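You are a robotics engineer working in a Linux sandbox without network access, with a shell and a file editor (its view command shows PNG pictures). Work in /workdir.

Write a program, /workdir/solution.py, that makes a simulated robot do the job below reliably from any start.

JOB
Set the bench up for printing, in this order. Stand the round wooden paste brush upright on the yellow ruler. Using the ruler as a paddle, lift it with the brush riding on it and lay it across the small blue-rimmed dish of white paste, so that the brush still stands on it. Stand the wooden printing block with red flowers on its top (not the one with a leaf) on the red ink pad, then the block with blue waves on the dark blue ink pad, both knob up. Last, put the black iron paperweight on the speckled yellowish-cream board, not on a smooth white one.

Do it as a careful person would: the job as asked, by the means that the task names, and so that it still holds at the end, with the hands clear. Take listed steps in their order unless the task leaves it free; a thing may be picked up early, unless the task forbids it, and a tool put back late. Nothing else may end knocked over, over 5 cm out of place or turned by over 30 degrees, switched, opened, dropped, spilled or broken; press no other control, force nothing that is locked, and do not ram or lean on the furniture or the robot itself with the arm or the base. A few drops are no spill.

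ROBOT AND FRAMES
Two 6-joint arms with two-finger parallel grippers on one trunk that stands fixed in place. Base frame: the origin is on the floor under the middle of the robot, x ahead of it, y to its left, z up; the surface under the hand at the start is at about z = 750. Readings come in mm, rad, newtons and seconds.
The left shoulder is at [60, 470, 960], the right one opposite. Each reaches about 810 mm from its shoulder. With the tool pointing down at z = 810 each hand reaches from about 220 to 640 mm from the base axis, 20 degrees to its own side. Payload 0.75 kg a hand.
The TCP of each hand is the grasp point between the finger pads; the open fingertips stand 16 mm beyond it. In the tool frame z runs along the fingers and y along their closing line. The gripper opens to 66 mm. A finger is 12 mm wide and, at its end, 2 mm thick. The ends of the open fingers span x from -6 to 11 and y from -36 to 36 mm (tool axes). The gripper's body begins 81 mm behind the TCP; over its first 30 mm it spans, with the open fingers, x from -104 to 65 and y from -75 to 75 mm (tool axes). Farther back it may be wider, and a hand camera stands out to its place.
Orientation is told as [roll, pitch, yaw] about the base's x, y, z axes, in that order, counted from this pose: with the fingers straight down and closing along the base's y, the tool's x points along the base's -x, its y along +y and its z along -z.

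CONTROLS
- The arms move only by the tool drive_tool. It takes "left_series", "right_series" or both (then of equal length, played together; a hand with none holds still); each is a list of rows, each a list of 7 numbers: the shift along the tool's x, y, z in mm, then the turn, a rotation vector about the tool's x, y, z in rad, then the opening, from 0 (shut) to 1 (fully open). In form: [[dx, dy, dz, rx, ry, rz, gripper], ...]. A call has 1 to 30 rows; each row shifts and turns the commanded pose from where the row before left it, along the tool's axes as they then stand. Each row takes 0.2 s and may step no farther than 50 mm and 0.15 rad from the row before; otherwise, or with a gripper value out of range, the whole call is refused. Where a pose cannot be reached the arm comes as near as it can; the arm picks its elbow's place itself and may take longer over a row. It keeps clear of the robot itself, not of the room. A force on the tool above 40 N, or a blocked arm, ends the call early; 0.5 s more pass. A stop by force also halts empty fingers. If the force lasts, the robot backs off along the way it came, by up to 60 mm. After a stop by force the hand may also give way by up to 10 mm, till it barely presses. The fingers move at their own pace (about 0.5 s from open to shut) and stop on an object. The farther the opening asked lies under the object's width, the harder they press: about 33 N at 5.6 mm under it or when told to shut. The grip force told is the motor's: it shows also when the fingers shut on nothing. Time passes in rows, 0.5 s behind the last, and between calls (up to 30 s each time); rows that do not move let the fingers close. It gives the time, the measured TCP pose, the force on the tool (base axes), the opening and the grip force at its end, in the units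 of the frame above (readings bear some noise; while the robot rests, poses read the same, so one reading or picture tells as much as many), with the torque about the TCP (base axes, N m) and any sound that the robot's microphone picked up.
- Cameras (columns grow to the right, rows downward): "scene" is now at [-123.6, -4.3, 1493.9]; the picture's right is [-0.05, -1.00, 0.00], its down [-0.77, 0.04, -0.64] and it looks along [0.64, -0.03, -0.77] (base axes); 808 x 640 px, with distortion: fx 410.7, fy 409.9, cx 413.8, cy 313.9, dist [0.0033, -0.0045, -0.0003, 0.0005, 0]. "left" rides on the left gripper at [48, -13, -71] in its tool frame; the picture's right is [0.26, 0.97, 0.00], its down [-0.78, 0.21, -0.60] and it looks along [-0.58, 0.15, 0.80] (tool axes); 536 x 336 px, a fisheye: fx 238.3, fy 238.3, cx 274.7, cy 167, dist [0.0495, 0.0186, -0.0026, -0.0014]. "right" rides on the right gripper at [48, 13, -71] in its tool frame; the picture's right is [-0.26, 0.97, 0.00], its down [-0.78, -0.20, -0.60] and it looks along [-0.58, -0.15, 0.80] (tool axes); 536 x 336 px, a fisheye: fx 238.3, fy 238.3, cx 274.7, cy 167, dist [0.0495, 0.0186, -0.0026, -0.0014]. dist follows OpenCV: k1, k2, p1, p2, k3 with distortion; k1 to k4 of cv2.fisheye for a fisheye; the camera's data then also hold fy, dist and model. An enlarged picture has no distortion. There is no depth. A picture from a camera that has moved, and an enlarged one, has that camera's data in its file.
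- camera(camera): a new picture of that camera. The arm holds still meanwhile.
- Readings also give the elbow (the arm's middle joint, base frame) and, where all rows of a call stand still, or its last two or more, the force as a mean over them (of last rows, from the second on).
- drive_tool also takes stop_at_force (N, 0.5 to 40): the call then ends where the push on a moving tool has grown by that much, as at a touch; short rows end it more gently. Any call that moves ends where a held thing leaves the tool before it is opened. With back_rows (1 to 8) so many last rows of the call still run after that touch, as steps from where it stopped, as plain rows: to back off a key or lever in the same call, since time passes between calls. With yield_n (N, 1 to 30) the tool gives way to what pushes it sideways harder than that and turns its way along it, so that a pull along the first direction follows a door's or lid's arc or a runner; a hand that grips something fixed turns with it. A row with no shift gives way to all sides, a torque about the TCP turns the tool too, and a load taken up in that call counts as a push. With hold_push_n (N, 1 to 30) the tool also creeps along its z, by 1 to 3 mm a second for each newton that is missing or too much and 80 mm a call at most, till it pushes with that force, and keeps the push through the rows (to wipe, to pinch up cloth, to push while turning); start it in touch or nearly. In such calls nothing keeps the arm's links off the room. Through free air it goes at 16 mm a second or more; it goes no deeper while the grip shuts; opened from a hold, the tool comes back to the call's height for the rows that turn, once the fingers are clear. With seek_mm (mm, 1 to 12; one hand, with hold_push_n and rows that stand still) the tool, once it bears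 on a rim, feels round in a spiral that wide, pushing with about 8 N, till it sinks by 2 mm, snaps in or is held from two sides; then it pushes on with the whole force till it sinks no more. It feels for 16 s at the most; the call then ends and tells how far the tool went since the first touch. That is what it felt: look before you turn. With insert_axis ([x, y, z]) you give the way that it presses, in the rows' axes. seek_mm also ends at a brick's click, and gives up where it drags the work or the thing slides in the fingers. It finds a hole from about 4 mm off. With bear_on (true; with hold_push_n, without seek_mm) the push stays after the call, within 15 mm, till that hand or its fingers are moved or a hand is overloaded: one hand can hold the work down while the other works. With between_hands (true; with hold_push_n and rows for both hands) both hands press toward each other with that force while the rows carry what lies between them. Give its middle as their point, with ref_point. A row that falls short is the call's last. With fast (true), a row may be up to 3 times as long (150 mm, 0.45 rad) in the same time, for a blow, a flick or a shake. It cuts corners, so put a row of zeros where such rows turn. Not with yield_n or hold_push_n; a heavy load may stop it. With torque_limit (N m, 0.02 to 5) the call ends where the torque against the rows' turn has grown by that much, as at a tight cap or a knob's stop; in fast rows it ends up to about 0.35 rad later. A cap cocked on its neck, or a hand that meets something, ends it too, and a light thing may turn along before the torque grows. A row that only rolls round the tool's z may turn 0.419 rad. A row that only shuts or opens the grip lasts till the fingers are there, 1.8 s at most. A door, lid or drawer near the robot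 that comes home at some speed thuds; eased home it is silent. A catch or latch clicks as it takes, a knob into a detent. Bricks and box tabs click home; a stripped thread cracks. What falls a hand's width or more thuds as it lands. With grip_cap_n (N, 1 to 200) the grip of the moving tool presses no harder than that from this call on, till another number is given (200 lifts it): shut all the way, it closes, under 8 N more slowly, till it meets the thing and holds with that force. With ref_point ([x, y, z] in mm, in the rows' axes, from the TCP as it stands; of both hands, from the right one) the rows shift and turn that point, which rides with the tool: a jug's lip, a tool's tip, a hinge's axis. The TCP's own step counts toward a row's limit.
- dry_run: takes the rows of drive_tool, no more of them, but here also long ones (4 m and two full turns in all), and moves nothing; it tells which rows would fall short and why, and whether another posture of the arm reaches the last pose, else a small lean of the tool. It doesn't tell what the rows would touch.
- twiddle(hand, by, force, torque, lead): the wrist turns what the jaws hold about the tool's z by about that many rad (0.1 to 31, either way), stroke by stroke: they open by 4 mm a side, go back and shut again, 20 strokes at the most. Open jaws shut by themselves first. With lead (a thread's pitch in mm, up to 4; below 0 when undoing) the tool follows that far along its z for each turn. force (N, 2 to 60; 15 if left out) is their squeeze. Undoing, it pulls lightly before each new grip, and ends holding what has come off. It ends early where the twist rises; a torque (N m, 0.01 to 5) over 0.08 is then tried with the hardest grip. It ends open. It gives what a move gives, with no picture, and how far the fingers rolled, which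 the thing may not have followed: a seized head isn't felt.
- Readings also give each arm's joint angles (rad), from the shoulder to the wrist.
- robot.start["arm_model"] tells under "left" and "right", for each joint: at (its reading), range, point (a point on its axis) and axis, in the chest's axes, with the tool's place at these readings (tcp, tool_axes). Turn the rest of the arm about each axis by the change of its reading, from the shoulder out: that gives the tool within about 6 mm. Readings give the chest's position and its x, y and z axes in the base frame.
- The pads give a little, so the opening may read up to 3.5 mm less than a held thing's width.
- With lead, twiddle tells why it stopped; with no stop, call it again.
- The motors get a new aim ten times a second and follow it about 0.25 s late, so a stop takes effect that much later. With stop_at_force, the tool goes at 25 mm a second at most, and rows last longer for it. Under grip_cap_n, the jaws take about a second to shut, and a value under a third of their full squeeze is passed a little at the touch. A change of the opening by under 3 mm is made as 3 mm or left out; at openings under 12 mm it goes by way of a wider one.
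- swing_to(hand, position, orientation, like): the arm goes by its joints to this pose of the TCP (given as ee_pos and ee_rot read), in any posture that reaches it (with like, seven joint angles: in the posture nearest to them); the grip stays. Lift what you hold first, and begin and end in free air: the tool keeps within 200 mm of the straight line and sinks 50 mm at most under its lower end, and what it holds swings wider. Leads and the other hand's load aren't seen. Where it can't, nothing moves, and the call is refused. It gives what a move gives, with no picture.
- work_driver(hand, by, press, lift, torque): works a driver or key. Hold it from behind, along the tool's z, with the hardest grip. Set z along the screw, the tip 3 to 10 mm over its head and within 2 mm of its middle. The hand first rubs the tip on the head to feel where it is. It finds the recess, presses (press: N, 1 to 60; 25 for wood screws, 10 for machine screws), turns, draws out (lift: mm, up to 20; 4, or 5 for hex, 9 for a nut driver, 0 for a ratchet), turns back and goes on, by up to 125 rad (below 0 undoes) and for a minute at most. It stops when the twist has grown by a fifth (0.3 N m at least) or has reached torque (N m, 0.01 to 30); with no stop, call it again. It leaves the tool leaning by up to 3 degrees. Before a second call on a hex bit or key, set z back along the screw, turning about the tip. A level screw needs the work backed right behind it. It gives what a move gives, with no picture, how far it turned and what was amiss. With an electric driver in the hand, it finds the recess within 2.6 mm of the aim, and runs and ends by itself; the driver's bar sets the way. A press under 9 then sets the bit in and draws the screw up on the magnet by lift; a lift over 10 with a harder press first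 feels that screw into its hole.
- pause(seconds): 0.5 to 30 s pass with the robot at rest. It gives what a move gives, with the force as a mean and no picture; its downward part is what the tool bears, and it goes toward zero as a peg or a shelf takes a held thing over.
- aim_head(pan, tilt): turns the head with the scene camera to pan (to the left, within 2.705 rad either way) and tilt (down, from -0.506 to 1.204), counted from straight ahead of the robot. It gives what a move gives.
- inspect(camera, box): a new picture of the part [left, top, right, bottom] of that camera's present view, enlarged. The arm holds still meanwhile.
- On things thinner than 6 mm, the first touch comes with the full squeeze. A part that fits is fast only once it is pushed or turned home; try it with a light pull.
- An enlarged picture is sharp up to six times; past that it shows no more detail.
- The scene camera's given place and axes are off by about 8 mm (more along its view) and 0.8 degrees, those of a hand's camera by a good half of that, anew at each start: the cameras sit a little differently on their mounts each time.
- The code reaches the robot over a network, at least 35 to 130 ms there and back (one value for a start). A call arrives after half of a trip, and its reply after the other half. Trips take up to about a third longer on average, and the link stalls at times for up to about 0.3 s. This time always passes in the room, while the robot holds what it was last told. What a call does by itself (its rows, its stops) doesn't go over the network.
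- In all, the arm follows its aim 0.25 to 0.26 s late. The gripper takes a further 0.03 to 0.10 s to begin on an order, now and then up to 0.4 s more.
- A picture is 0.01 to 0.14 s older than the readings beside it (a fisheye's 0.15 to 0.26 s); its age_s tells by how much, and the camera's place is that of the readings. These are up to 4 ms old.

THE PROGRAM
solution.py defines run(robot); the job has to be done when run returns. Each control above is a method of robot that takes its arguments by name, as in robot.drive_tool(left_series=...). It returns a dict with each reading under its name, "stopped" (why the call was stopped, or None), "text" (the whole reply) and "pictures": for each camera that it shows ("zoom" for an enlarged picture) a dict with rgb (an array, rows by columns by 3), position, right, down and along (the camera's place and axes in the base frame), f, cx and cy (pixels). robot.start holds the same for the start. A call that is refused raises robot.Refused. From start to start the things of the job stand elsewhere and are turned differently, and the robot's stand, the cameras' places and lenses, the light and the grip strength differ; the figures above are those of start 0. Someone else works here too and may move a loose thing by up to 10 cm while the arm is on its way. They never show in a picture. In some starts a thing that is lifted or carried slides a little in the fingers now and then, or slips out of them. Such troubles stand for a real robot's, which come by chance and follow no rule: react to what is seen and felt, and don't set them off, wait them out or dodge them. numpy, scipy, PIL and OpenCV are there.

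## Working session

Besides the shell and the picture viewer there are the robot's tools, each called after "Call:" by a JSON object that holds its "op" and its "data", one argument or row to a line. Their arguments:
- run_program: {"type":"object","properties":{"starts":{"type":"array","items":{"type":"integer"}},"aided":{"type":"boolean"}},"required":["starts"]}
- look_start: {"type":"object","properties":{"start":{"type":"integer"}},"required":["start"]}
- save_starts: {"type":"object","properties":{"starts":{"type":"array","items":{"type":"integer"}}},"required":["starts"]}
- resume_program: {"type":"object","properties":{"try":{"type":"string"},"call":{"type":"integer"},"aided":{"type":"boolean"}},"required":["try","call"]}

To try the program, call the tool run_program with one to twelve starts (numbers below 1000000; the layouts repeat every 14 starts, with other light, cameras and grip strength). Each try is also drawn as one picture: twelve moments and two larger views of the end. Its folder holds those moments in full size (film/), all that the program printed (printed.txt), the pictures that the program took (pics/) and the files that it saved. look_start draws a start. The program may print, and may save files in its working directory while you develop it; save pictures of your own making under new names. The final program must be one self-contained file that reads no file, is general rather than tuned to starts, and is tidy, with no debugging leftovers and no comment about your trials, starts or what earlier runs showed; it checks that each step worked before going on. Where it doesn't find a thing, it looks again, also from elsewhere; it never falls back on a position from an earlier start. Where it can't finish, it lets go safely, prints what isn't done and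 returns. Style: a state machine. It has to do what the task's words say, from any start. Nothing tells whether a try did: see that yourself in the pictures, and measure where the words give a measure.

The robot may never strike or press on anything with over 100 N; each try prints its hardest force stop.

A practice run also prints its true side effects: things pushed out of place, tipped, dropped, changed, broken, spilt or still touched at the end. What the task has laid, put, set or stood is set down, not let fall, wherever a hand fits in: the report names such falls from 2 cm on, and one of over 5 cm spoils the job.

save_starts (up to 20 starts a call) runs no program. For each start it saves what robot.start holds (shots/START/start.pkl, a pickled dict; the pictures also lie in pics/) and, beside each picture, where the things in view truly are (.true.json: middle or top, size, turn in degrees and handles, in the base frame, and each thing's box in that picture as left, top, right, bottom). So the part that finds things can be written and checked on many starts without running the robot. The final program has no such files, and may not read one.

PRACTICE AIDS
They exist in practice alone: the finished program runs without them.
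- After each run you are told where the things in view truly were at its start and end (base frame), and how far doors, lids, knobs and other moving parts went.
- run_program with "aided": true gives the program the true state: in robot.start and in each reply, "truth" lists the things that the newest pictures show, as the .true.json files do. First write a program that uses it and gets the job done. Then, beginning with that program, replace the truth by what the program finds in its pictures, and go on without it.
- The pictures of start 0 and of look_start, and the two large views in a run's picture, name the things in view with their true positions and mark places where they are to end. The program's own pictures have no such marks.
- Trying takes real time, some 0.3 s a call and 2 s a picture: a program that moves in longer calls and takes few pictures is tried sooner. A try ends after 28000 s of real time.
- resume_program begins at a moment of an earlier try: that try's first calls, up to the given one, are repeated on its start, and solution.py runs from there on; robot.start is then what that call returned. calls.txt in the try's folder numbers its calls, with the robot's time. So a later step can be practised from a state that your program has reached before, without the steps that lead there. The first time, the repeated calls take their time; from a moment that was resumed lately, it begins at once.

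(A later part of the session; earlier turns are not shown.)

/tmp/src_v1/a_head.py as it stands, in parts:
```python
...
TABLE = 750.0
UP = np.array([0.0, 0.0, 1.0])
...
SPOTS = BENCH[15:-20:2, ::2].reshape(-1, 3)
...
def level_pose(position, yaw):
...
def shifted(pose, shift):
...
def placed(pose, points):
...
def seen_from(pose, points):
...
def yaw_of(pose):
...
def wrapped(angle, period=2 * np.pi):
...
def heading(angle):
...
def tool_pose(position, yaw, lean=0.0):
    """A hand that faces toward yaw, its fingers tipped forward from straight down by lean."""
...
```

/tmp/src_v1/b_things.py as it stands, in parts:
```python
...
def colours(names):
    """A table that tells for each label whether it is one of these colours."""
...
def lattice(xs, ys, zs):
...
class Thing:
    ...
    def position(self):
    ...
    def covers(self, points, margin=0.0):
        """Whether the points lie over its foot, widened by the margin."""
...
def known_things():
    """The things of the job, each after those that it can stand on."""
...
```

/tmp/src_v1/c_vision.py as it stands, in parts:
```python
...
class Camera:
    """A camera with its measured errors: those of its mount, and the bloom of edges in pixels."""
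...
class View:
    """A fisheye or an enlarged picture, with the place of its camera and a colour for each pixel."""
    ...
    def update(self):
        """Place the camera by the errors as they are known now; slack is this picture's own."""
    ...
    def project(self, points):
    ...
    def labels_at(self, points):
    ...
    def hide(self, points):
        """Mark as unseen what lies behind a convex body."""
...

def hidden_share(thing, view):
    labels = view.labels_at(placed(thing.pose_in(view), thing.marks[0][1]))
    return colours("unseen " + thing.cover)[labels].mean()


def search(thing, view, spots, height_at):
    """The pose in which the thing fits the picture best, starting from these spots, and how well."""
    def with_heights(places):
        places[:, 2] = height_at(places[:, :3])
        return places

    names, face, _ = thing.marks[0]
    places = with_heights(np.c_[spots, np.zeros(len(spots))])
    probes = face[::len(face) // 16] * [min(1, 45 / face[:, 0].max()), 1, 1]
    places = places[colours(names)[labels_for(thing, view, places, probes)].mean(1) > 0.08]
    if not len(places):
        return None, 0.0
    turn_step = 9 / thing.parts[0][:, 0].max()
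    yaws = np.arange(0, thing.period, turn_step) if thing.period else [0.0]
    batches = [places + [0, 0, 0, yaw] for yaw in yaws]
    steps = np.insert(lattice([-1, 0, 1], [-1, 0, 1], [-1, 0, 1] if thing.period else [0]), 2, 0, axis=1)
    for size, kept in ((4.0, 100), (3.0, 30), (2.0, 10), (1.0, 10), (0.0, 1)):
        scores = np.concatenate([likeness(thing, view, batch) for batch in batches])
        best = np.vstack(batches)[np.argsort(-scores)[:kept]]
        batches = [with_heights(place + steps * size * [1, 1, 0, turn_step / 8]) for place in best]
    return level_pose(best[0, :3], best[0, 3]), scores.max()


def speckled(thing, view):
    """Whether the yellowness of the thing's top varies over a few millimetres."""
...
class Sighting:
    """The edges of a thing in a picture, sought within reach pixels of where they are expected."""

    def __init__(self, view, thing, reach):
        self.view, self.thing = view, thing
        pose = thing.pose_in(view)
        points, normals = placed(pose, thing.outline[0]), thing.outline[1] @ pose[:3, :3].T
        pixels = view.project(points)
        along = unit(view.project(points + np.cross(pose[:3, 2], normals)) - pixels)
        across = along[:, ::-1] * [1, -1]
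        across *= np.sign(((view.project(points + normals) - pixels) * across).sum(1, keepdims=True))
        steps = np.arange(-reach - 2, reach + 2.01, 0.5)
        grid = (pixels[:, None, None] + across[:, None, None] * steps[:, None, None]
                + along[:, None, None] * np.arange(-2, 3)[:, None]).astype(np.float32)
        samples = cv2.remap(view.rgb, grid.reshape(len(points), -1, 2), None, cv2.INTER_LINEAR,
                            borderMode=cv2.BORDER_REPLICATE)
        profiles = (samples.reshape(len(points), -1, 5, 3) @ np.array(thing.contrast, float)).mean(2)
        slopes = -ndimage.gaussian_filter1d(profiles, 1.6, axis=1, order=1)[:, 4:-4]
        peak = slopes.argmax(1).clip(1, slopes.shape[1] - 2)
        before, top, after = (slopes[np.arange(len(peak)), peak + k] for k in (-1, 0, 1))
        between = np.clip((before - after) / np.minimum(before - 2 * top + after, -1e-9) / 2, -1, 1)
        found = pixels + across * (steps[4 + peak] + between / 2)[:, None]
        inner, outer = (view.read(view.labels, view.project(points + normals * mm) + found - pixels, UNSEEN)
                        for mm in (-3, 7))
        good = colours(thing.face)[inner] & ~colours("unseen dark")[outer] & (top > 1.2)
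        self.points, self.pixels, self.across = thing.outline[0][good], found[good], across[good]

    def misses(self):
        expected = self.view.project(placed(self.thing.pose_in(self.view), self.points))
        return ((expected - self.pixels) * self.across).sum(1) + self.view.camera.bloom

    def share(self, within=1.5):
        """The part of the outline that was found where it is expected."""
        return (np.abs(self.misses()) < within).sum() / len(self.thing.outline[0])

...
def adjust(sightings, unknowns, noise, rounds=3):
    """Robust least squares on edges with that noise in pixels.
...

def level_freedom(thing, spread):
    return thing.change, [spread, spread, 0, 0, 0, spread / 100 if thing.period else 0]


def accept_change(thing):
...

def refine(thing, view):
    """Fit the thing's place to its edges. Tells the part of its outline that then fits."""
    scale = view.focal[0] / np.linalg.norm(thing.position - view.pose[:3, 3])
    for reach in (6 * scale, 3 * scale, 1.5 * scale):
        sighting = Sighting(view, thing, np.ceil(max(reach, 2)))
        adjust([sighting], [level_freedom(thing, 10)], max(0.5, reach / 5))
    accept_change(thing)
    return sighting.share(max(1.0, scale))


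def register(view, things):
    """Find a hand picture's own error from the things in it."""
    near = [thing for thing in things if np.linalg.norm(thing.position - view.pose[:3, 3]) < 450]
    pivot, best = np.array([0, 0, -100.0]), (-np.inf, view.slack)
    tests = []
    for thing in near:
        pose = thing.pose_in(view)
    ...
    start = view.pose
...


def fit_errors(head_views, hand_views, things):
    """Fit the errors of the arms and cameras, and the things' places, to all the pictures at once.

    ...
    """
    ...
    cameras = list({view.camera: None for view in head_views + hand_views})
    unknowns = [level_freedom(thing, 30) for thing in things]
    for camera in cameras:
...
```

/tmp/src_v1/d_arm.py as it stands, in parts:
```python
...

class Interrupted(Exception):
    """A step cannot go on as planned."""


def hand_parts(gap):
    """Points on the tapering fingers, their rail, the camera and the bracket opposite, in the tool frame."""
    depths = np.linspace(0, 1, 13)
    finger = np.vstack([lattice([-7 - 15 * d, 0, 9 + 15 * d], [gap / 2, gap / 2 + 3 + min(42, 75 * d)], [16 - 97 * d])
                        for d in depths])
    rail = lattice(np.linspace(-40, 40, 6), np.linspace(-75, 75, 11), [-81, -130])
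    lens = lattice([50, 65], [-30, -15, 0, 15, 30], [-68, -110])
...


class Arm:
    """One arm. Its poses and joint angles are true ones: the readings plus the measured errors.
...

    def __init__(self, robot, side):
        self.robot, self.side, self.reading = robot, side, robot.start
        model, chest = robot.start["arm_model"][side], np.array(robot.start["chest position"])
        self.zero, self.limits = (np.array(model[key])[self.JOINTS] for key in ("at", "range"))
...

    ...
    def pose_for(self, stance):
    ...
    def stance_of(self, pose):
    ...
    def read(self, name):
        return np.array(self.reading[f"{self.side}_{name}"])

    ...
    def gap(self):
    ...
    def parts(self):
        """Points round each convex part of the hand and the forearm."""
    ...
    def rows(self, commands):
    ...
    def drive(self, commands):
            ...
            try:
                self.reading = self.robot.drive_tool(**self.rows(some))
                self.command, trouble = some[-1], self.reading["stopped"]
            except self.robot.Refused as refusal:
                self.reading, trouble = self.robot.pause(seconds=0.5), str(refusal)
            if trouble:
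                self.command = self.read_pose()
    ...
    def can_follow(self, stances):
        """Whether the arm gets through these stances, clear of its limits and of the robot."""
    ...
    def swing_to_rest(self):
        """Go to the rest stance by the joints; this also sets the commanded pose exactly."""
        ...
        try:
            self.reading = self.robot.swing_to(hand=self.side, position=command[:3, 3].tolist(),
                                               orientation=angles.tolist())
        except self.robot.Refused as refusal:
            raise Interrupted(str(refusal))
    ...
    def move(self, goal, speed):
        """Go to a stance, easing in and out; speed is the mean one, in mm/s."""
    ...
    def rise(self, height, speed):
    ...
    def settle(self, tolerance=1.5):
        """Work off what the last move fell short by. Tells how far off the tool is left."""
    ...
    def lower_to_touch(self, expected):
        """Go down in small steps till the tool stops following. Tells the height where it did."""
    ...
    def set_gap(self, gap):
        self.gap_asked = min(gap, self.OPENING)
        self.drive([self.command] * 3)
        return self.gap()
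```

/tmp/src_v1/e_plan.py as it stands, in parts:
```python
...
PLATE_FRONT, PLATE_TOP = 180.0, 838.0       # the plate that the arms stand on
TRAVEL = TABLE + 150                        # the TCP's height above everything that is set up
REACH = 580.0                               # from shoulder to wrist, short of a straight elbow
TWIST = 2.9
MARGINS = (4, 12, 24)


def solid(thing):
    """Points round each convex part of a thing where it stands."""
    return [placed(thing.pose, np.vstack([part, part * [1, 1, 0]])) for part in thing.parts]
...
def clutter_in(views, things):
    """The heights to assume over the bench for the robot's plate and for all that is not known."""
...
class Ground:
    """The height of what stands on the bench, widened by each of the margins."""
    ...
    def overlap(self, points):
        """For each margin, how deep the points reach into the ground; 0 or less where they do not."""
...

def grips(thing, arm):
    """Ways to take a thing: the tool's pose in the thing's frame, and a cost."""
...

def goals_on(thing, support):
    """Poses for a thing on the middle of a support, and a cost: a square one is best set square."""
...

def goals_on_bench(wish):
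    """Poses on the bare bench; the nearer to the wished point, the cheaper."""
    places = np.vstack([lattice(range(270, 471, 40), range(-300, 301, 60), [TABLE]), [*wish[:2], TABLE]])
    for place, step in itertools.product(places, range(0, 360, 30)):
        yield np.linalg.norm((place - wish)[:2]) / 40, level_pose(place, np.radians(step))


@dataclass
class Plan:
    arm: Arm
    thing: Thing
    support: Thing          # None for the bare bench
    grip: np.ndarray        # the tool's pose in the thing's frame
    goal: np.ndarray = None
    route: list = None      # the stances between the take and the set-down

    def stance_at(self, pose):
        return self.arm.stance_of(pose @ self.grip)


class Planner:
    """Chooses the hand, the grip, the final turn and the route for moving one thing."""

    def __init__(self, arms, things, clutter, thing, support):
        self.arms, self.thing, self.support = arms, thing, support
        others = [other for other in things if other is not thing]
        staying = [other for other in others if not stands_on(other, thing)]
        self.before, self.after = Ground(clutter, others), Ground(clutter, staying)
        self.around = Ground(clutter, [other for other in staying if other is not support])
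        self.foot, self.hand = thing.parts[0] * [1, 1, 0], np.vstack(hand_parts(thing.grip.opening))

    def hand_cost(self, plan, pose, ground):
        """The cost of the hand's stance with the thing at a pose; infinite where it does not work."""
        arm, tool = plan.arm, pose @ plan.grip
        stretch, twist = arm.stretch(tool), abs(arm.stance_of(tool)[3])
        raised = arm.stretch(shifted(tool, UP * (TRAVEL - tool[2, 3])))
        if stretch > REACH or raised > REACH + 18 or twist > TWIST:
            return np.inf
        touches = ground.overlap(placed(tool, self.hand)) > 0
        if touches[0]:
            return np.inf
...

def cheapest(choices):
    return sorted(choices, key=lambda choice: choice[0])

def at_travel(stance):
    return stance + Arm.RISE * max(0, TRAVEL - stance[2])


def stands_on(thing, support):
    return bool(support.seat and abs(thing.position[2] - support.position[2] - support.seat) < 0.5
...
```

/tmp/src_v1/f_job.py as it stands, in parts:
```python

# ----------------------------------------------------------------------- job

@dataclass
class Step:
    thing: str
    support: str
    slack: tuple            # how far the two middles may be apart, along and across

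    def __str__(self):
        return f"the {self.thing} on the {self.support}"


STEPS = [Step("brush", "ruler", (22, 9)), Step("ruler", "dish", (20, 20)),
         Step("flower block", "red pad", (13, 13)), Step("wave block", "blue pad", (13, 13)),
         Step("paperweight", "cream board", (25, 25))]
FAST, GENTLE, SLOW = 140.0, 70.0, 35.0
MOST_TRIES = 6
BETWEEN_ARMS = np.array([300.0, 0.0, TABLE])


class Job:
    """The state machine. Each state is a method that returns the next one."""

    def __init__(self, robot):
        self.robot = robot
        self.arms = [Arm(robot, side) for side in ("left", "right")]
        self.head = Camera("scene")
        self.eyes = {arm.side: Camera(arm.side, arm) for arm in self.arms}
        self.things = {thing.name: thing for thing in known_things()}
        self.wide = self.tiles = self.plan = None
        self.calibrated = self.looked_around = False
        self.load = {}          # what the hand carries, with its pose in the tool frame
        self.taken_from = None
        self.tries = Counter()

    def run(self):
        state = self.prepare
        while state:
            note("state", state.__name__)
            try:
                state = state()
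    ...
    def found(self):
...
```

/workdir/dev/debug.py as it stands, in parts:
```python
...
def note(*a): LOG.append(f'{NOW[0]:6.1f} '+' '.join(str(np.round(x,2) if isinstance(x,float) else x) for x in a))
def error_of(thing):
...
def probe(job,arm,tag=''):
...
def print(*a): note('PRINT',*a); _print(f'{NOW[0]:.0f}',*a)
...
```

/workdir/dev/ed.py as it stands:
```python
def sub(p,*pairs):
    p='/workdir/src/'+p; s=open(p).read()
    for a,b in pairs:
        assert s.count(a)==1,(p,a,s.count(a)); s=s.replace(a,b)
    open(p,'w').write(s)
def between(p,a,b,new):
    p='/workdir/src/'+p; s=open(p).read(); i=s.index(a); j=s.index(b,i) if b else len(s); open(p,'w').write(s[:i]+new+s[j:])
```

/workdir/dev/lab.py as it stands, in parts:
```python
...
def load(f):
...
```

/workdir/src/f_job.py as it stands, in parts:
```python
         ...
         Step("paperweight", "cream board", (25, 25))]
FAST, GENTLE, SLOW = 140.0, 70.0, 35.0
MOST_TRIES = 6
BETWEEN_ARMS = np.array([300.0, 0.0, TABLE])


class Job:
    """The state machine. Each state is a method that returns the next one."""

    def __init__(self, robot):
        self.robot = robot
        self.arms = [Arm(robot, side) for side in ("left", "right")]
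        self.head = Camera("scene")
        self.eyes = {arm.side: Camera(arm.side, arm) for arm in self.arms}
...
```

```bash
cd /workdir/dev; cat > /tmp/edit_v2.py <<'E'
from ed import *
# ---- vision
between('c_vision.py','def hidden_share','def search','')
sub('c_vision.py',
('''    """The edges of a thing in a picture, sought within reach pixels of where they are expected."""
''','''    """The edges of a thing in a picture, sought within reach pixels of where they are expected.

    Of the outline's points that lie open to view, sharp counts those with an edge and blank the rest.
    """
'''),
('''        across *= np.sign(((view.project(points + normals) - pixels) * across).sum(1, keepdims=True))
''','''        outward = view.project(points + normals) - pixels
        across *= np.sign((outward * across).sum(1, keepdims=True))
'''),
('''        self.points, self.pixels, self.across = thing.outline[0][good], found[good], across[good]
''','''        self.points, self.pixels, self.across = thing.outline[0][good], found[good], across[good]
        inner, outer = (view.labels_at(points + normals * mm) for mm in (-4, 6))
        shown = ~colours("unseen " + thing.cover)[inner] & ~colours("unseen dark")[outer]
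        shown &= np.linalg.norm(outward, axis=1) > 0.35
        sharp = slopes.max(1) > 0.03 * (samples.mean((1, 2)) + 10)
        self.sharp, self.blank = (shown & sharp).sum(), (shown & ~sharp).sum()
'''),
('''    def share(self, within=1.5):
''','''    def share(self, within=1.5):
'''),
('''def level_freedom(thing, spread):
    return thing.change, [spread, spread, 0, 0, 0, spread / 100 if thing.period else 0]
''','''def level_spreads(thing, spread):
    return [spread, spread, 0, 0, 0, spread / 100 if thing.period else 0]
'''),
('unknowns = [level_freedom(thing, 30) for thing in things]','unknowns = [(thing.change, level_spreads(thing, 30)) for thing in things]'),
)
between('c_vision.py','def refine','def register','''def refine(thing, views, spreads, reaches=(6, 3, 1.5)):
    """Fit the thing's pose to its edges, sought within ever fewer mm. Tells the part that then fits."""
    scales = [view.focal[0] / np.linalg.norm(thing.position - view.pose[:3, 3]) for view in views]
    for reach in reaches:
        sightings = [Sighting(view, thing, np.ceil(max(reach * scale, 2))) for view, scale in zip(views, scales)]
        adjust(sightings, [(thing.change, spreads)], max(0.5, reach * max(scales) / 5))
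    accept_change(thing)
    return max(sighting.share(max(1.0, scale)) for sighting, scale in zip(sightings, scales))


def edge_counts(thing, views):
    """How many points of the thing's outline show an edge where it is taken to be, and how many none."""
    sightings = [Sighting(view, thing, 3) for view in views]
    return sum(sighting.sharp for sighting in sightings), sum(sighting.blank for sighting in sightings)


''')
# ---- arm
sub('d_arm.py',
('''    def __init__(self, robot, side):
        self.robot, self.side, self.reading = robot, side, robot.start
''','''    def __init__(self, robot, side, readings):
        self.robot, self.side, self.readings = robot, side, readings
'''),
('np.array(self.reading[f"{self.side}_{name}"])','np.array(self.readings[f"{self.side}_{name}"])'),
('''                self.reading = self.robot.drive_tool(**self.rows(some))
                self.command, trouble = some[-1], self.reading["stopped"]
            except self.robot.Refused as refusal:
                self.reading, trouble = self.robot.pause(seconds=0.5), str(refusal)
''','''                self.readings.update(self.robot.drive_tool(**self.rows(some)))
                self.command, trouble = some[-1], self.readings["stopped"]
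            except self.robot.Refused as refusal:
                self.readings.update(self.robot.pause(seconds=0.5))
                trouble = str(refusal)
'''),
('''            self.reading = self.robot.swing_to(hand=self.side, position=command[:3, 3].tolist(),
                                               orientation=angles.tolist())
''','''            self.readings.update(self.robot.swing_to(hand=self.side, position=command[:3, 3].tolist(),
                                                     orientation=angles.tolist()))
'''),
('''        self.drive([self.command] * 3)
        return self.gap()
''','''        self.drive([self.command] * 3)

    def park(self):
        """Go straight up till the hand is clear of everything, and then to rest."""
        if self.stance[2] < TRAVEL - 1:
            self.rise(min(30, TRAVEL - self.stance[2]), SLOW)
            self.move(at_travel(self.stance), GENTLE)
        if not np.allclose(self.stance, self.rest):
            self.gap_asked = self.OPENING
            self.move(self.rest, FAST)
            self.swing_to_rest()
'''),
('''class Interrupted(Exception):
    """A step cannot go on as planned."""
''','''FAST, GENTLE, SLOW = 140.0, 70.0, 35.0
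TRAVEL = TABLE + 150        # the TCP's height above everything that is set up
TIPS = 16.0                 # how far the fingertips stand beyond the TCP


class Interrupted(Exception):
    """A step cannot go on as planned."""


def at_travel(stance):
    return stance + Arm.RISE * max(0, TRAVEL - stance[2])
'''),
('''    finger = np.vstack([lattice([-7 - 15 * d, 0, 9 + 15 * d], [gap / 2, gap / 2 + 3 + min(42, 75 * d)], [16 - 97 * d])
                        for d in depths])
''','''    finger = np.vstack([lattice([-7 - 15 * d, 0, 9 + 15 * d], [gap / 2, gap / 2 + 3 + min(42, 75 * d)],
                                [TIPS - 97 * d]) for d in depths])
'''),
)
# ---- planning
sub('e_plan.py',
('''TRAVEL = TABLE + 150                        # the TCP's height above everything that is set up
''',''),
('''MARGINS = (4, 12, 24)
''','''MARGINS = (4, 12, 24)
CLEARANCE = 16.0                            # under a load, which may slide down in the fingers
DEEP = 11.0                                 # how far the fingertips reach below the ruler in a firm grip
RAISE = DEEP + 3                            # how far one hand raises the ruler for the other
'''),
('''def at_travel(stance):
    return stance + Arm.RISE * max(0, TRAVEL - stance[2])


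''',''),
)
between('e_plan.py','def grips','def goals_on(','''def grips(thing, arm, depth):
    """Ways to take a thing: a cost, and the tool's pose in the thing's frame."""
    if thing.name == "ruler":
        # Its edges are pinched with upright fingers, beside the brush and outside the dish.
        for along, side, yaw in itertools.product((95, 110, 125, 134, 143), (1, -1), (0, np.pi)):
            yield ((along - 95) / 25) ** 2, tool_pose([along * side, 0, thing.grip.height - depth], yaw)
        return
    bearing = arm.stance_of(thing.pose)[0]
    for lean, twist in itertools.product(np.arange(0, 1.1, 0.15), np.arange(-1.6, 1.7, 0.4)):
        pose = tool_pose(thing.position + UP * thing.grip.height, bearing + twist, lean)
        yield 1.5 * lean, np.linalg.inv(thing.pose) @ pose @ level_pose(-UP * thing.grip.beyond, 0)


''')
between('e_plan.py','def goals_on_bench','def cheapest','''def goals_on_bench(wish):
    """Poses on the bare bench; the nearer to the wished pose, the cheaper."""
    yield 0.0, level_pose([*wish[:2, 3], TABLE], yaw_of(wish))
    for place, step in itertools.product(lattice(range(270, 471, 25), range(-300, 301, 50), [TABLE]),
                                         range(0, 360, 15)):
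        yield 1 + np.linalg.norm(place[:2] - wish[:2, 3]) / 40, level_pose(place, np.radians(step))


@dataclass
class Plan:
    arm: Arm
    thing: Thing
    support: Thing          # None for the bare bench
    grip: np.ndarray        # the tool's pose in the thing's frame
    goal: np.ndarray = None
    route: list = None      # the thing's poses between the take and the set-down
    heir: "Plan" = None     # the plan of the other hand, if that takes the thing over

    def stance_at(self, pose):
        return self.arm.stance_of(pose @ self.grip)

    def hands(self):
        return [self.heir, self] if self.heir else [self]


class Planner:
    """Chooses the hand, the grip, the final turn and the route for moving one thing.

    On the bench only the very fingertips get at the thin ruler. With two_hands, one hand raises
    it a little in that way, and the other takes it over in a firm grip and carries it.
    """

    def __init__(self, arms, things, clutter, thing, support, two_hands=False):
        self.arms, self.thing, self.support, self.two_hands = arms, thing, support, two_hands
        riders = [other for other in things if stands_on(other, thing)]
        staying = [other for other in things if other is not thing and other not in riders]
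        self.riders, self.ground = Ground(np.full_like(clutter, TABLE), riders), Ground(clutter, staying)
        self.around = Ground(clutter, [other for other in staying if other is not support])
        self.foot, self.hand = thing.parts[0] * [1, 1, 0], np.vstack(hand_parts(thing.grip.opening))
        self.pinches = list(self.takes(0)) if two_hands else []

    def room_cost(self, tool, ground):
        """The cost of the room left round the hand; infinite where it would touch."""
        touches = ground.overlap(placed(tool, self.hand)) > 0
        return np.inf if touches[0] else touches @ [0, 3, 1]

    def hand_cost(self, plan, pose):
        """The cost of the hand's stance with the thing at a pose; infinite where it does not work."""
        arm, tool = plan.arm, pose @ plan.grip
        stretch, twist = arm.stretch(tool), abs(arm.stance_of(tool)[3])
        raised = arm.stretch(shifted(tool, UP * (TRAVEL - tool[2, 3])))
        if stretch > REACH or raised > REACH + 18 or twist > TWIST:
            return np.inf
        return (max(0, stretch - 490) / 40) ** 2 + 0.3 * twist + self.room_cost(tool, self.ground)

    def goal_cost(self, goal):
        """The cost of the room left round the thing; it should not even hang over anything."""
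        foot = placed(goal, self.foot)
        if self.around.overlap(foot)[0] > 0:
            return np.inf
        return (self.around.overlap(foot * [1, 1, 0]) > 0) @ [6, 3, 1.5]

    def takes(self, depth=None):
        """The grips of either hand that keep clear of what rides on the thing, and their cost."""
        if depth is None:
            depth = DEEP * (self.two_hands or self.thing.position[2] > TABLE + RAISE)
        for arm in self.arms:
            for cost, grip in grips(self.thing, arm, depth):
                cost += self.room_cost(self.thing.pose @ grip, self.riders)
                if cost < np.inf:
                    yield cost, Plan(arm, self.thing, self.support, grip)

    def opening(self, plan, pose):
        """The cost of beginning a plan with the thing at a pose, and the pinch that raises it, if any."""
        def own_end(hand):
            return pose[1, 0] * np.sign(hand.grip[0, 3] * hand.arm.shoulder[1]) > 0.7

        def room(hand):
            return (placed(hand.grip, self.hand)[:, 0] * np.sign(hand.grip[0, 3])).min()

        if not self.two_hands:
            return self.hand_cost(plan, pose), None
        cost = self.hand_cost(plan, pose) if own_end(plan) else np.inf
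        choices = [(cost + more + self.hand_cost(pinch, pose), pinch) for more, pinch in self.pinches
                   if cost < np.inf and pinch.arm is not plan.arm and own_end(pinch) and room(pinch) + room(plan) > 40]
        return cheapest(choices + [(np.inf, None)])[0]

    def endings(self, plan, goals):
        """The plan with each goal that works, and the cost."""
        for cost, goal in goals:
            cost += self.hand_cost(plan, goal)
            if cost < np.inf:
                yield cost, replace(plan, goal=goal)

    def free(self, goals):
        return [pair for pair in ((cost + self.goal_cost(goal), goal) for cost, goal in goals) if pair[0] < np.inf]

    def find_route(self, plan):
        """Give the plan the lowest way round or over what stands between. Tells its cost."""
        arm, source, first = plan.arm, self.thing.pose, []
        under_plate = PLATE_FRONT + 25 - placed(source, self.foot)[:, 0].min()
        if under_plate > 0:
            first = [shifted(source, [out, 0, CLEARANCE]) for out in (0, under_plate)]
            source = shifted(source, [under_plate, 0, 0])
        start, end = plan.stance_at(source), plan.stance_at(plan.goal)
        droop = 0.04 * np.linalg.norm((self.foot - plan.grip[:3, 3])[:, :2], axis=1, keepdims=True)
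        moving = np.vstack(hand_parts(self.thing.grip.width) + [seen_from(plan.grip, self.foot - UP * droop)])
        moving = moving[placed(arm.pose_for(start), moving)[:, 2] < start[2] + 110]
        middle, turned = (source + plan.goal)[:3, 3] / 2, end[0] + end[3] - start[0] - start[3]
        vias = lattice(*[[0, -70, 70, -140, 140]] * 2, [0, -0.5, 0.5] if self.thing.name == "ruler" else [0])
        detours = np.linalg.norm(vias * [0.01, 0.01, 1], axis=1)
        best, lowest = np.inf, max(start[2], end[2], TABLE + TIPS) + CLEARANCE
        for detour, (x, y, early) in cheapest(zip(detours, vias)):
            if detour + (lowest - start[2]) / 15 >= best:
                break
            via = plan.stance_at(level_pose(middle + [x, y, 0], yaw_of(source) + (0.5 + early) * turned))
            corners = np.array([start, via, end] if detour else [start, end])
            corners[:, 2] = lowest
            swept = np.vstack([placed(arm.pose_for(stance), moving)
                               for leg in zip(corners, corners[1:]) for stance in np.linspace(*leg, 18)])
            corners[:, 2] += max(0, self.ground.overlap(swept)[1] + CLEARANCE - droop.max())
            lift = corners[0, 2] - start[2]
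            cost = detour + lift / 15 + 4 * (lift > 52)
            tools = [arm.pose_for(corner) for corner in corners]
            if cost < best and max(map(arm.stretch, tools)) < REACH + 10 and np.abs(corners[:, 3]).max() < TWIST:
                best, plan.route = cost, first + [tool @ np.linalg.inv(plan.grip) for tool in tools]
        return best

    def best(self, goals, held=None):
        """The cheapest plan that the arms can follow, or None. A plan under way keeps its grip."""
        source, goals, sorts = self.thing.pose, cheapest(self.free(goals))[:150], defaultdict(list)
        for cost, take in [(0, replace(held, support=self.support, heir=None))] if held else self.takes():
            cost += 0 if held else self.opening(take, source)[0]
            for more, plan in self.endings(take, goals if cost < np.inf else []):
                turned = wrapped(yaw_of(plan.goal) - yaw_of(source))
                sort = plan.arm, round(plan.grip[0, 3] / 150), round(turned / 0.4)
                sorts[sort].append((cost + more + 0.3 * abs(turned), plan))
        varied = cheapest(choice for sort in sorts.values() for choice in cheapest(sort)[:2])[:30]
        for cost, plan in cheapest((cost + self.find_route(plan), plan) for cost, plan in varied):
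            if cost < np.inf and self.feasible(plan, held):
                note("  plan", plan.arm.side, round(cost, 1), describe(plan))
                pinch = self.opening(plan, source)[1]
                return replace(pinch, support=None, goal=source, heir=plan) if pinch else plan
        return None

    def feasible(self, plan, held):
        """Whether the robot agrees to all the moves of the plan."""
        pinch = self.opening(plan, self.thing.pose)[1]
        start = plan.stance_at(shifted(self.thing.pose, UP * RAISE * self.two_hands))
        stances = [plan.stance_at(pose) for pose in plan.route + [plan.goal]]
        stances = ([] if held else [at_travel(start), start]) + stances + [at_travel(stances[-1])]
        if pinch:
            start = pinch.stance_at(self.thing.pose)
            return pinch.arm.can_follow([at_travel(start), start]) and plan.arm.can_follow(stances)
        return plan.arm.can_follow(stances)

    def stopovers(self):
        """Poses on the bench from which the thing can be taken on to its support, and the cost."""
        goals = self.free(goals_on(self.thing, self.support))
        onward = cheapest((cost + more, plan) for cost, take in self.takes()
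                          for more, plan in cheapest(self.endings(take, goals))[:1])[:12]
        stops = cheapest(self.free(goals_on_bench(self.thing.pose)))[1:300] if onward else []
        for cost, stop in stops:
            yield cost + min(more + self.opening(plan, stop)[0] for more, plan in onward), stop


''')
E
PYTHONPATH=. python3 /tmp/edit_v2.py; cd ..; sed -n '/^def cheapest/,$p' src/e_plan.py
```

```text
def cheapest(choices):
    return sorted(choices, key=lambda choice: choice[0])


def stands_on(thing, support):
    return bool(support.seat and abs(thing.position[2] - support.position[2] - support.seat) < 0.5
                and support.covers(thing.position))
```

```bash
cd /workdir/dev; cat > /tmp/edit_v2b.py <<'E'
from ed import *
sub('e_plan.py',
('''CLEARANCE = 16.0                            # under a load, which may slide down in the fingers
''','''CLEARANCE = 10.0                            # over what is passed on the way
'''),
('''def goals_on_bench(wish):
    """Poses on the bare bench; the nearer to the wished pose, the cheaper."""
    yield 0.0, level_pose([*wish[:2, 3], TABLE], yaw_of(wish))
    for place, step in itertools.product(lattice(range(270, 471, 25), range(-300, 301, 50), [TABLE]),
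                                         range(0, 360, 15)):
        yield 1 + np.linalg.norm(place[:2] - wish[:2, 3]) / 40, level_pose(place, np.radians(step))
''','''def goals_on_bench(wish):
    """Poses on the bare bench; the nearer to the wished point, the cheaper."""
    places = lattice(range(270, 471, 20), range(-300, 301, 50), [TABLE])
    for place, step in itertools.product(places, range(0, 360, 15)):
        yield 1 + np.linalg.norm((place - wish)[:2]) / 40, level_pose(place, np.radians(step))
'''),
('''    def stance_at(self, pose):
        return self.arm.stance_of(pose @ self.grip)
''','''    def stance_at(self, pose):
        """The hand's stance with the thing at a pose, but with the fingertips no lower than the bench."""
        stance = self.arm.stance_of(pose @ self.grip)
        return stance + Arm.RISE * max(0, TABLE + TIPS - stance[2])
'''),
('[out, 0, CLEARANCE]','[out, 0, RAISE]'),
('''        droop = 0.04 * np.linalg.norm((self.foot - plan.grip[:3, 3])[:, :2], axis=1, keepdims=True)
        moving = np.vstack(hand_parts(self.thing.grip.width) + [seen_from(plan.grip, self.foot - UP * droop)])
''','''        sag = 4 + 0.03 * np.linalg.norm((self.foot - plan.grip[:3, 3])[:, :2], axis=1, keepdims=True)
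        moving = np.vstack(hand_parts(self.thing.grip.width) + [seen_from(plan.grip, self.foot - UP * sag)])
'''),
('''        best, lowest = np.inf, max(start[2], end[2], TABLE + TIPS) + CLEARANCE
''','''        best, lowest, resting = np.inf, max(start[2], end[2]) + CLEARANCE, (source @ plan.grip)[2, 3]
'''),
('if detour + (lowest - start[2]) / 15 >= best','if detour + (lowest - resting) / 15 >= best'),
('+ CLEARANCE - droop.max())','+ CLEARANCE)'),
('lift = corners[0, 2] - start[2]','lift = corners[0, 2] - resting'),
('''        stops = cheapest(self.free(goals_on_bench(self.thing.pose)))[1:300] if onward else []
''','''        stops = cheapest(self.free(goals_on_bench(self.thing.position)))[:400] if onward else []
'''),
('''    def hands(self):
        return [self.heir, self] if self.heir else [self]
''','''    def hands(self):
        return [self.heir, self] if self.heir else [self]

    def feasible(self):
        stances = [self.stance_at(pose) for pose in (self.thing.pose, *self.route, self.goal)]
        return self.arm.can_follow([at_travel(stances[0]), *stances, at_travel(stances[-1])])
'''),
)
between('e_plan.py','''            if cost < np.inf and self.feasible(plan, held):''','''    def stopovers''','''            pinch = self.opening(plan, source)[1]
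            plan = replace(pinch, support=None, goal=source, route=[], heir=plan) if pinch else plan
            if cost < np.inf and all(hand.feasible() for hand in plan.hands()):
                note("  plan", round(cost, 1), describe(plan))
                return plan
        return None

''')
open('/workdir/src/f_job.py','w').write('''
# ----------------------------------------------------------------------- job

@dataclass
class Step:
    thing: str
    support: str
    slack: tuple            # how far the two middles may be apart, along and across

    def __str__(self):
        return f"the {self.thing} on the {self.support}"


STEPS = [Step("brush", "ruler", (22, 9)), Step("ruler", "dish", (20, 20)),
         Step("flower block", "red pad", (13, 13)), Step("wave block", "blue pad", (13, 13)),
         Step("paperweight", "cream board", (25, 25))]
MOST_TRIES = 7
MOST_TROUBLES = 20
HOVER = 14.0
PLATE = lattice([0, PLATE_FRONT + 3], [-700, 700], [PLATE_TOP])


class Job:
    """The state machine. Each state is a method that returns the next one."""

    def __init__(self, robot):
        self.robot, self.readings = robot, dict(robot.start)
        self.arms = [Arm(robot, side, self.readings) for side in ("left", "right")]
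        self.head = Camera("scene")
        self.eyes = {arm.side: Camera(arm.side, arm) for arm in self.arms}
        self.things = {thing.name: thing for thing in known_things()}
        self.brush, self.ruler, self.dish = (self.things[name] for name in ("brush", "ruler", "dish"))
        self.wide = self.tiles = self.clutter = self.plan = self.taken_from = None
        self.calibrated = self.looked_around = False
        self.load = {}          # what the hand carries, with its pose in the gripped thing's frame
        self.moved = []         # the things that the last look did not show where they were
        self.doubted = {}       # for each thing, the place where that last happened
        self.tries = Counter()

    def run(self):
        state = self.prepare
        while state:
            note("state", state.__name__)
            try:
                state = state()
            except Interrupted as trouble:
                print(f"In state {state.__name__}: {trouble}")
                state = self.recover if self.may_try("recovery", 2 * MOST_TROUBLES) else self.finish

    def may_try(self, what, most=MOST_TRIES):
        self.tries[what] += 1
        return self.tries[what] <= most

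    # looking

    def found(self):
        return [thing for thing in self.things.values() if thing.pose is not None]

    def carried(self):
        """The parts of the load that hide things. The ruler is left open to view."""
        return [part for thing in self.load if thing is not self.ruler for part in solid(thing)]

    def head_view(self, low, high):
        """An enlarged picture of the bench between two corners, with the robot marked as unseen."""
        self.wide.update()
        pixels = self.wide.project(lattice(*zip(low, high), [TABLE, TABLE + 60]))
        corners = np.clip([pixels.min(0), pixels.max(0)], 0, self.wide.labels.shape[::-1]).astype(int)
        picture = self.robot.inspect(camera="scene", box=corners.ravel().tolist())["pictures"]["zoom"]
        return View(self.head, picture, [PLATE, *self.arms[0].parts(), *self.arms[1].parts(), *self.carried()])

    def head_tiles(self):
        return [self.head_view((210, y - 240), (700, y + 240)) for y in (-380, 0, 380)]

    def hand_views(self, arms):
        self.readings.update(self.robot.pause(seconds=0.5))
        return [View(self.eyes[arm.side], self.robot.camera(camera=arm.side)["pictures"][arm.side],
                     arm.parts()[:2] + self.carried()) for arm in arms]

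    def plan_views(self):
        return self.hand_views([hand.arm for hand in self.plan.hands()])

    def heights_for(self, thing):
        """A function that tells at what height the thing would stand at given points."""
        order = list(self.things.values())
        supports = [other for other in order[:order.index(thing)]
                    if other.seat and other.pose is not None and other not in self.load]
        return lambda points: np.max([np.full(len(points), TABLE)] + [
            other.covers(points) * (other.position[2] + other.seat) for other in supports], axis=0)

    def locate(self, thing, views, spots=SPOTS):
        """Put a thing where the views show it; where they do not, its pose is None."""
        for _ in range(4):
            thing.pose, score = max((search(thing, view, spots, self.heights_for(thing)) for view in views),
                                    key=lambda pair: pair[1])
            if score < (0.55 if thing.seat else 0.78):
                note("    unseen", thing.name, round(score, 2))
                break
            spots = spots[np.linalg.norm((spots - thing.position)[:, :2], axis=1) > 60]
            view = max(views, key=lambda view: Sighting(view, thing, 4).share(4))
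            share = refine(thing, [view], level_spreads(thing, 10))
            sharp, blank = edge_counts(thing, [view])
            note("    locate", thing.name, round(score, 2), round(share, 2), sharp, blank, error_of(thing))
            if share > 0.2 and sharp >= max(8, 1.5 * blank) and (thing.name != "cream board" or speckled(thing, view)):
                return
        thing.pose = None

    def scan(self):
        """Find all the things anew with the head camera."""
        self.tiles = self.head_tiles()
        for thing in self.things.values():
            self.locate(thing, self.tiles)

    def anything_moved(self):
        """Look past the hand and from it for things whose edges are gone from where they were."""
        views, self.moved = self.head_tiles() + self.plan_views(), []
        for thing in sorted(reversed(self.found()), key=lambda thing: thing not in self.load):
            found_again = np.linalg.norm(thing.position - self.doubted.get(thing, 0)) < 3
            sharp, blank = (0, 0) if thing in self.load or found_again else edge_counts(thing, views)
            if blank > max(3, sharp):
                note("    moved", thing.name, sharp, blank)
                self.moved.insert(0, thing)
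                self.doubted[thing] = thing.position
            for view, part in itertools.product(views, solid(thing)):
                view.hide(part)
        return bool(self.moved)

    def photograph(self, arm, points):
        """Hand pictures of places on the bench, each from two sides."""
        views = []
        stances = sorted((arm.stance_of(tool_pose(point, 0)) for point in points), key=lambda stance: stance[0])
        for index, (stance, twist) in enumerate(itertools.product(stances, (-0.9, 0.9))):
            lean, yaw = 0.45 * ((index + index // 2) % 2), stance[0] + twist
            position = arm.pose_for(stance)[:3, 3] - heading(yaw) * (30 + 200 * lean)
            stance = arm.stance_of(tool_pose([max(position[0], 260), position[1], TRAVEL + 5], yaw, lean))
            while arm.stretch(arm.pose_for(stance)) > REACH - 30:
                stance[1] -= 10
            if arm.can_follow([stance]):
                arm.move(stance, FAST)
                views += self.hand_views([arm])
        arm.move(arm.rest, FAST)
        return views

    def holds(self, step):
        thing, support = self.things[step.thing], self.things[step.support]
        if thing.pose is None or support.pose is None or not stands_on(thing, support):
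            return False
        frame, other = (support, thing) if support.period else (thing, support)
        return (np.abs(seen_from(frame.pose, other.position)[:2]) < step.slack).all()

    # holding

    def place_load(self):
        pose = self.plan.arm.pose() @ np.linalg.inv(self.plan.grip)
        for thing, own in self.load.items():
            thing.pose = pose @ own

    def check_grip(self):
        """Make sure that the load is still in the hand, and note where it is now."""
        arm, thing = self.plan.arm, self.plan.thing
        note("    gap", arm.gap())
        if not -7 < arm.gap() - thing.grip.width < 5:
            self.load = {}
            raise Interrupted(f"the hand does not hold the {thing.name}")
        self.place_load()

    def check_load(self):
        """Check the grip, and measure how the ruler lies in it: it may droop."""
        self.check_grip()
        if self.plan.thing is self.ruler:
            middle = self.ruler.position[:2]
            views = [self.head_view(middle - 170, middle + 170), *self.plan_views()]
            share = refine(self.ruler, views, [4, 4, 8, 0.05, 0.05, 0.03], (10, 5, 2.5, 1.5))
            note("    track", round(share, 2), tracked(self, views))
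            if share > 0.15:
                self.plan.grip = np.linalg.inv(self.ruler.pose) @ self.plan.arm.pose()
            self.place_load()

    # planning

    def planner(self, thing, support):
        return Planner(self.arms, self.found(), self.clutter, thing, support)

    def paddle_planner(self):
        """The planner for two hands to lift the ruler, once the brush stands on it."""
        brush = self.brush
        if not stands_on(brush, self.ruler):
            brush = replace(brush, pose=shifted(self.ruler.pose, UP * self.ruler.seat))
        things = [brush if thing is self.brush else thing for thing in self.found()]
        return Planner(self.arms, things, self.clutter, self.ruler, self.dish, two_hands=True)

    def plan_step(self, thing, support):
        """The move that does a step, or else one that makes it possible."""
        ruler, on_bench = self.ruler, self.ruler.position[2] < TABLE + RAISE
        if ruler in (thing, support) and self.tries["ruler"] < MOST_TRIES - 1:
            paddle = self.paddle_planner()
            plan = paddle.best(goals_on(ruler, self.dish)) if on_bench else None
            if plan and thing is ruler:
                return plan
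            if not plan and on_bench != (thing is self.brush and not on_bench) and self.may_try("stopover", 4):
                plan = self.planner(ruler, None).best(paddle.stopovers())
                if plan:
                    return plan
        direct = self.planner(thing, support)
        return direct.best(goals_on(thing, support)) or self.planner(thing, None).best(direct.stopovers())

    # states

    def prepare(self):
        for arm in self.arms:
            arm.swing_to_rest()
        self.robot.aim_head(pan=0.0, tilt=0.95)
        self.wide = View(self.head, self.robot.camera(camera="scene")["pictures"]["scene"])
        return self.survey

    def survey(self):
        self.scan()
        self.looked_around = False
        return self.choose if self.calibrated else self.calibrate

    def calibrate(self):
        """Measure the errors of the arms and the cameras against the things that stay put."""
        if not self.may_try("calibration", 3):
            return self.finish
        marks, views = [thing.position for thing in self.found() if thing.period or thing.seat], []
        for arm in self.arms:
            views += self.photograph(arm, sorted(marks, key=lambda mark: np.linalg.norm(mark - arm.shoulder))[:4])
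        before = {thing: thing.position for thing in self.found()}
        self.scan()
        steady = [thing for thing in self.found()
                  if thing in before and np.linalg.norm(thing.position - before[thing]) < 2]
        self.calibrated = len(steady) > 3 and fit_errors(self.tiles, views, steady)
        return self.survey

    def look_around(self):
        """Seek what the head camera does not show with the hand cameras."""
        self.looked_around = True
        views = []
        for arm in self.arms:
            side = np.sign(arm.shoulder[1])
            views += self.photograph(arm, lattice([330, 540], [60 * side, 340 * side], [TABLE]))
        self.tiles = self.head_tiles()
        for thing in self.things.values():
            self.locate(thing, self.tiles)
            if thing.pose is None and views:
                self.locate(thing, views)
        return self.choose

    def choose(self):
        """Plan the first step that does not hold."""
        if len(self.found()) < len(self.things) and not self.looked_around:
            return self.look_around
        step = next((step for step in STEPS if not self.holds(step)), None)
        if step is None or self.tries["recovery"] > MOST_TROUBLES or not self.may_try(step.thing):
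            return self.finish
        thing, support = self.things[step.thing], self.things[step.support]
        if thing.pose is None or support.pose is None:
            return self.finish
        note("STEP", step)
        self.clutter = clutter_in(self.tiles, self.found())
        self.plan = self.plan_step(thing, support)
        return self.approach if self.plan else self.finish

    def approach(self):
        thing = self.plan.thing
        top = max(part[:, 2].max() for part in solid(thing))
        for hand in self.plan.hands():
            hand.arm.gap_asked = thing.grip.opening
            hand.arm.move(at_travel(hand.stance_at(thing.pose)), FAST)
        for hand in self.plan.hands():
            hand.arm.rise(min(top + 35, TRAVEL) - hand.arm.stance[2], GENTLE)
            hand.arm.settle()
        probe(self, self.plan.arm, "approach")
        if self.anything_moved():
            raise Interrupted(f"the {self.moved[0].name} is not where it was")
        return self.take

    def take(self):
        plan, thing = self.plan, self.plan.thing
        if plan.heir:
            plan.heir.arm.reach(plan.heir.stance_at(shifted(thing.pose, UP * RAISE)))
        stance = plan.stance_at(thing.pose)
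        if stance[2] < TABLE + TIPS + 5:
            plan.arm.reach(stance + Arm.RISE * 8)
            plan.arm.lower_to_touch(stance[2])
        else:
            plan.arm.reach(stance)
        plan.arm.set_gap(0)
        self.taken_from = thing.pose
        self.load = {other: np.linalg.inv(thing.pose) @ other.pose for other in self.found()
                     if other is thing or stands_on(other, thing)}
        self.check_grip()
        return self.hand_over if plan.heir else self.carry

    def hand_over(self):
        """Raise the ruler between the open fingers of the other hand, which then takes it over."""
        giver, heir, short = self.plan.arm, self.plan.heir, RAISE
        for _ in range(3):
            giver.rise(short, SLOW)
            giver.settle()
            self.check_load()
            short = DEEP + seen_from(self.ruler.pose, placed(heir.arm.pose(), [0, 0, TIPS]))[2]
            note("    short", short)
            if not 2.5 < short < 9:
                break
        if short > 4:
            raise Interrupted("the ruler does not rise between the other hand's fingers")
        heir.arm.set_gap(0)
        if not self.ruler.grip.holds(heir.arm.gap()):
            raise Interrupted("the other hand does not get hold of the ruler")
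        heir.grip = np.linalg.inv(self.ruler.pose) @ heir.arm.pose()
        self.plan = heir
        giver.set_gap(self.ruler.grip.opening)
        giver.park()
        return self.carry

    def carry(self):
        plan, arm = self.plan, self.plan.arm
        for index, pose in enumerate(plan.route):
            self.check_load()
            arm.move(plan.stance_at(pose), GENTLE if index else SLOW)
            arm.settle(3)
        return self.set_down

    def set_down(self):
        plan, arm = self.plan, self.plan.arm
        self.check_load()
        arm.move(plan.stance_at(plan.goal) + Arm.RISE * HOVER, SLOW)
        arm.settle()
        self.check_load()
        probe(self, arm, "set_down")
        if self.anything_moved():
            return self.redirect
        if plan.thing is self.ruler and plan.support:
            arm.move(plan.stance_at(plan.goal), SLOW / 2)       # pressing beside the dish would tip it
        else:
            arm.lower_to_touch(plan.stance_at(plan.goal)[2])
        return self.release

    def redirect(self):
        """Plan anew with the load in the hand: to its support, or else back to the bench."""
        plan = self.plan
        if not self.may_try("redirection"):
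            return self.let_go
        self.check_load()
        if self.anything_moved() or self.moved:
            pass
        return self.carry

    def let_go(self):
        """Set the load down right where it is."""
        self.load = {}
        self.plan.arm.lower_to_touch(max(TABLE + self.plan.grip[2, 3], TABLE + TIPS))
        return self.release

    def release(self):
        probe(self, self.plan.arm)
        self.plan.arm.set_gap(self.plan.thing.grip.opening)
        self.load = {}
        return self.withdraw

    def withdraw(self):
        for arm in self.arms:
            arm.park()
        return self.survey

    def recover(self):
        """Go on with the load if there is one; else clear the bench and start over from what is seen."""
        for arm in self.arms if self.plan else []:
            if not (self.load and arm is self.plan.arm):
                arm.set_gap(max(arm.gap_asked, self.plan.thing.grip.opening))
                arm.park()
        return self.redirect if self.load else self.withdraw if self.wide else self.prepare

    def finish(self):
        missing = [str(step) for step in STEPS if not self.holds(step)]
        print("Not done: " + "; ".join(missing) + "." if missing else "The bench is set up.")
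        return None


def run(robot):
    Job(robot).run()
''')
E
PYTHONPATH=. python3 /tmp/edit_v2b.py
```

```text
(no output)
```

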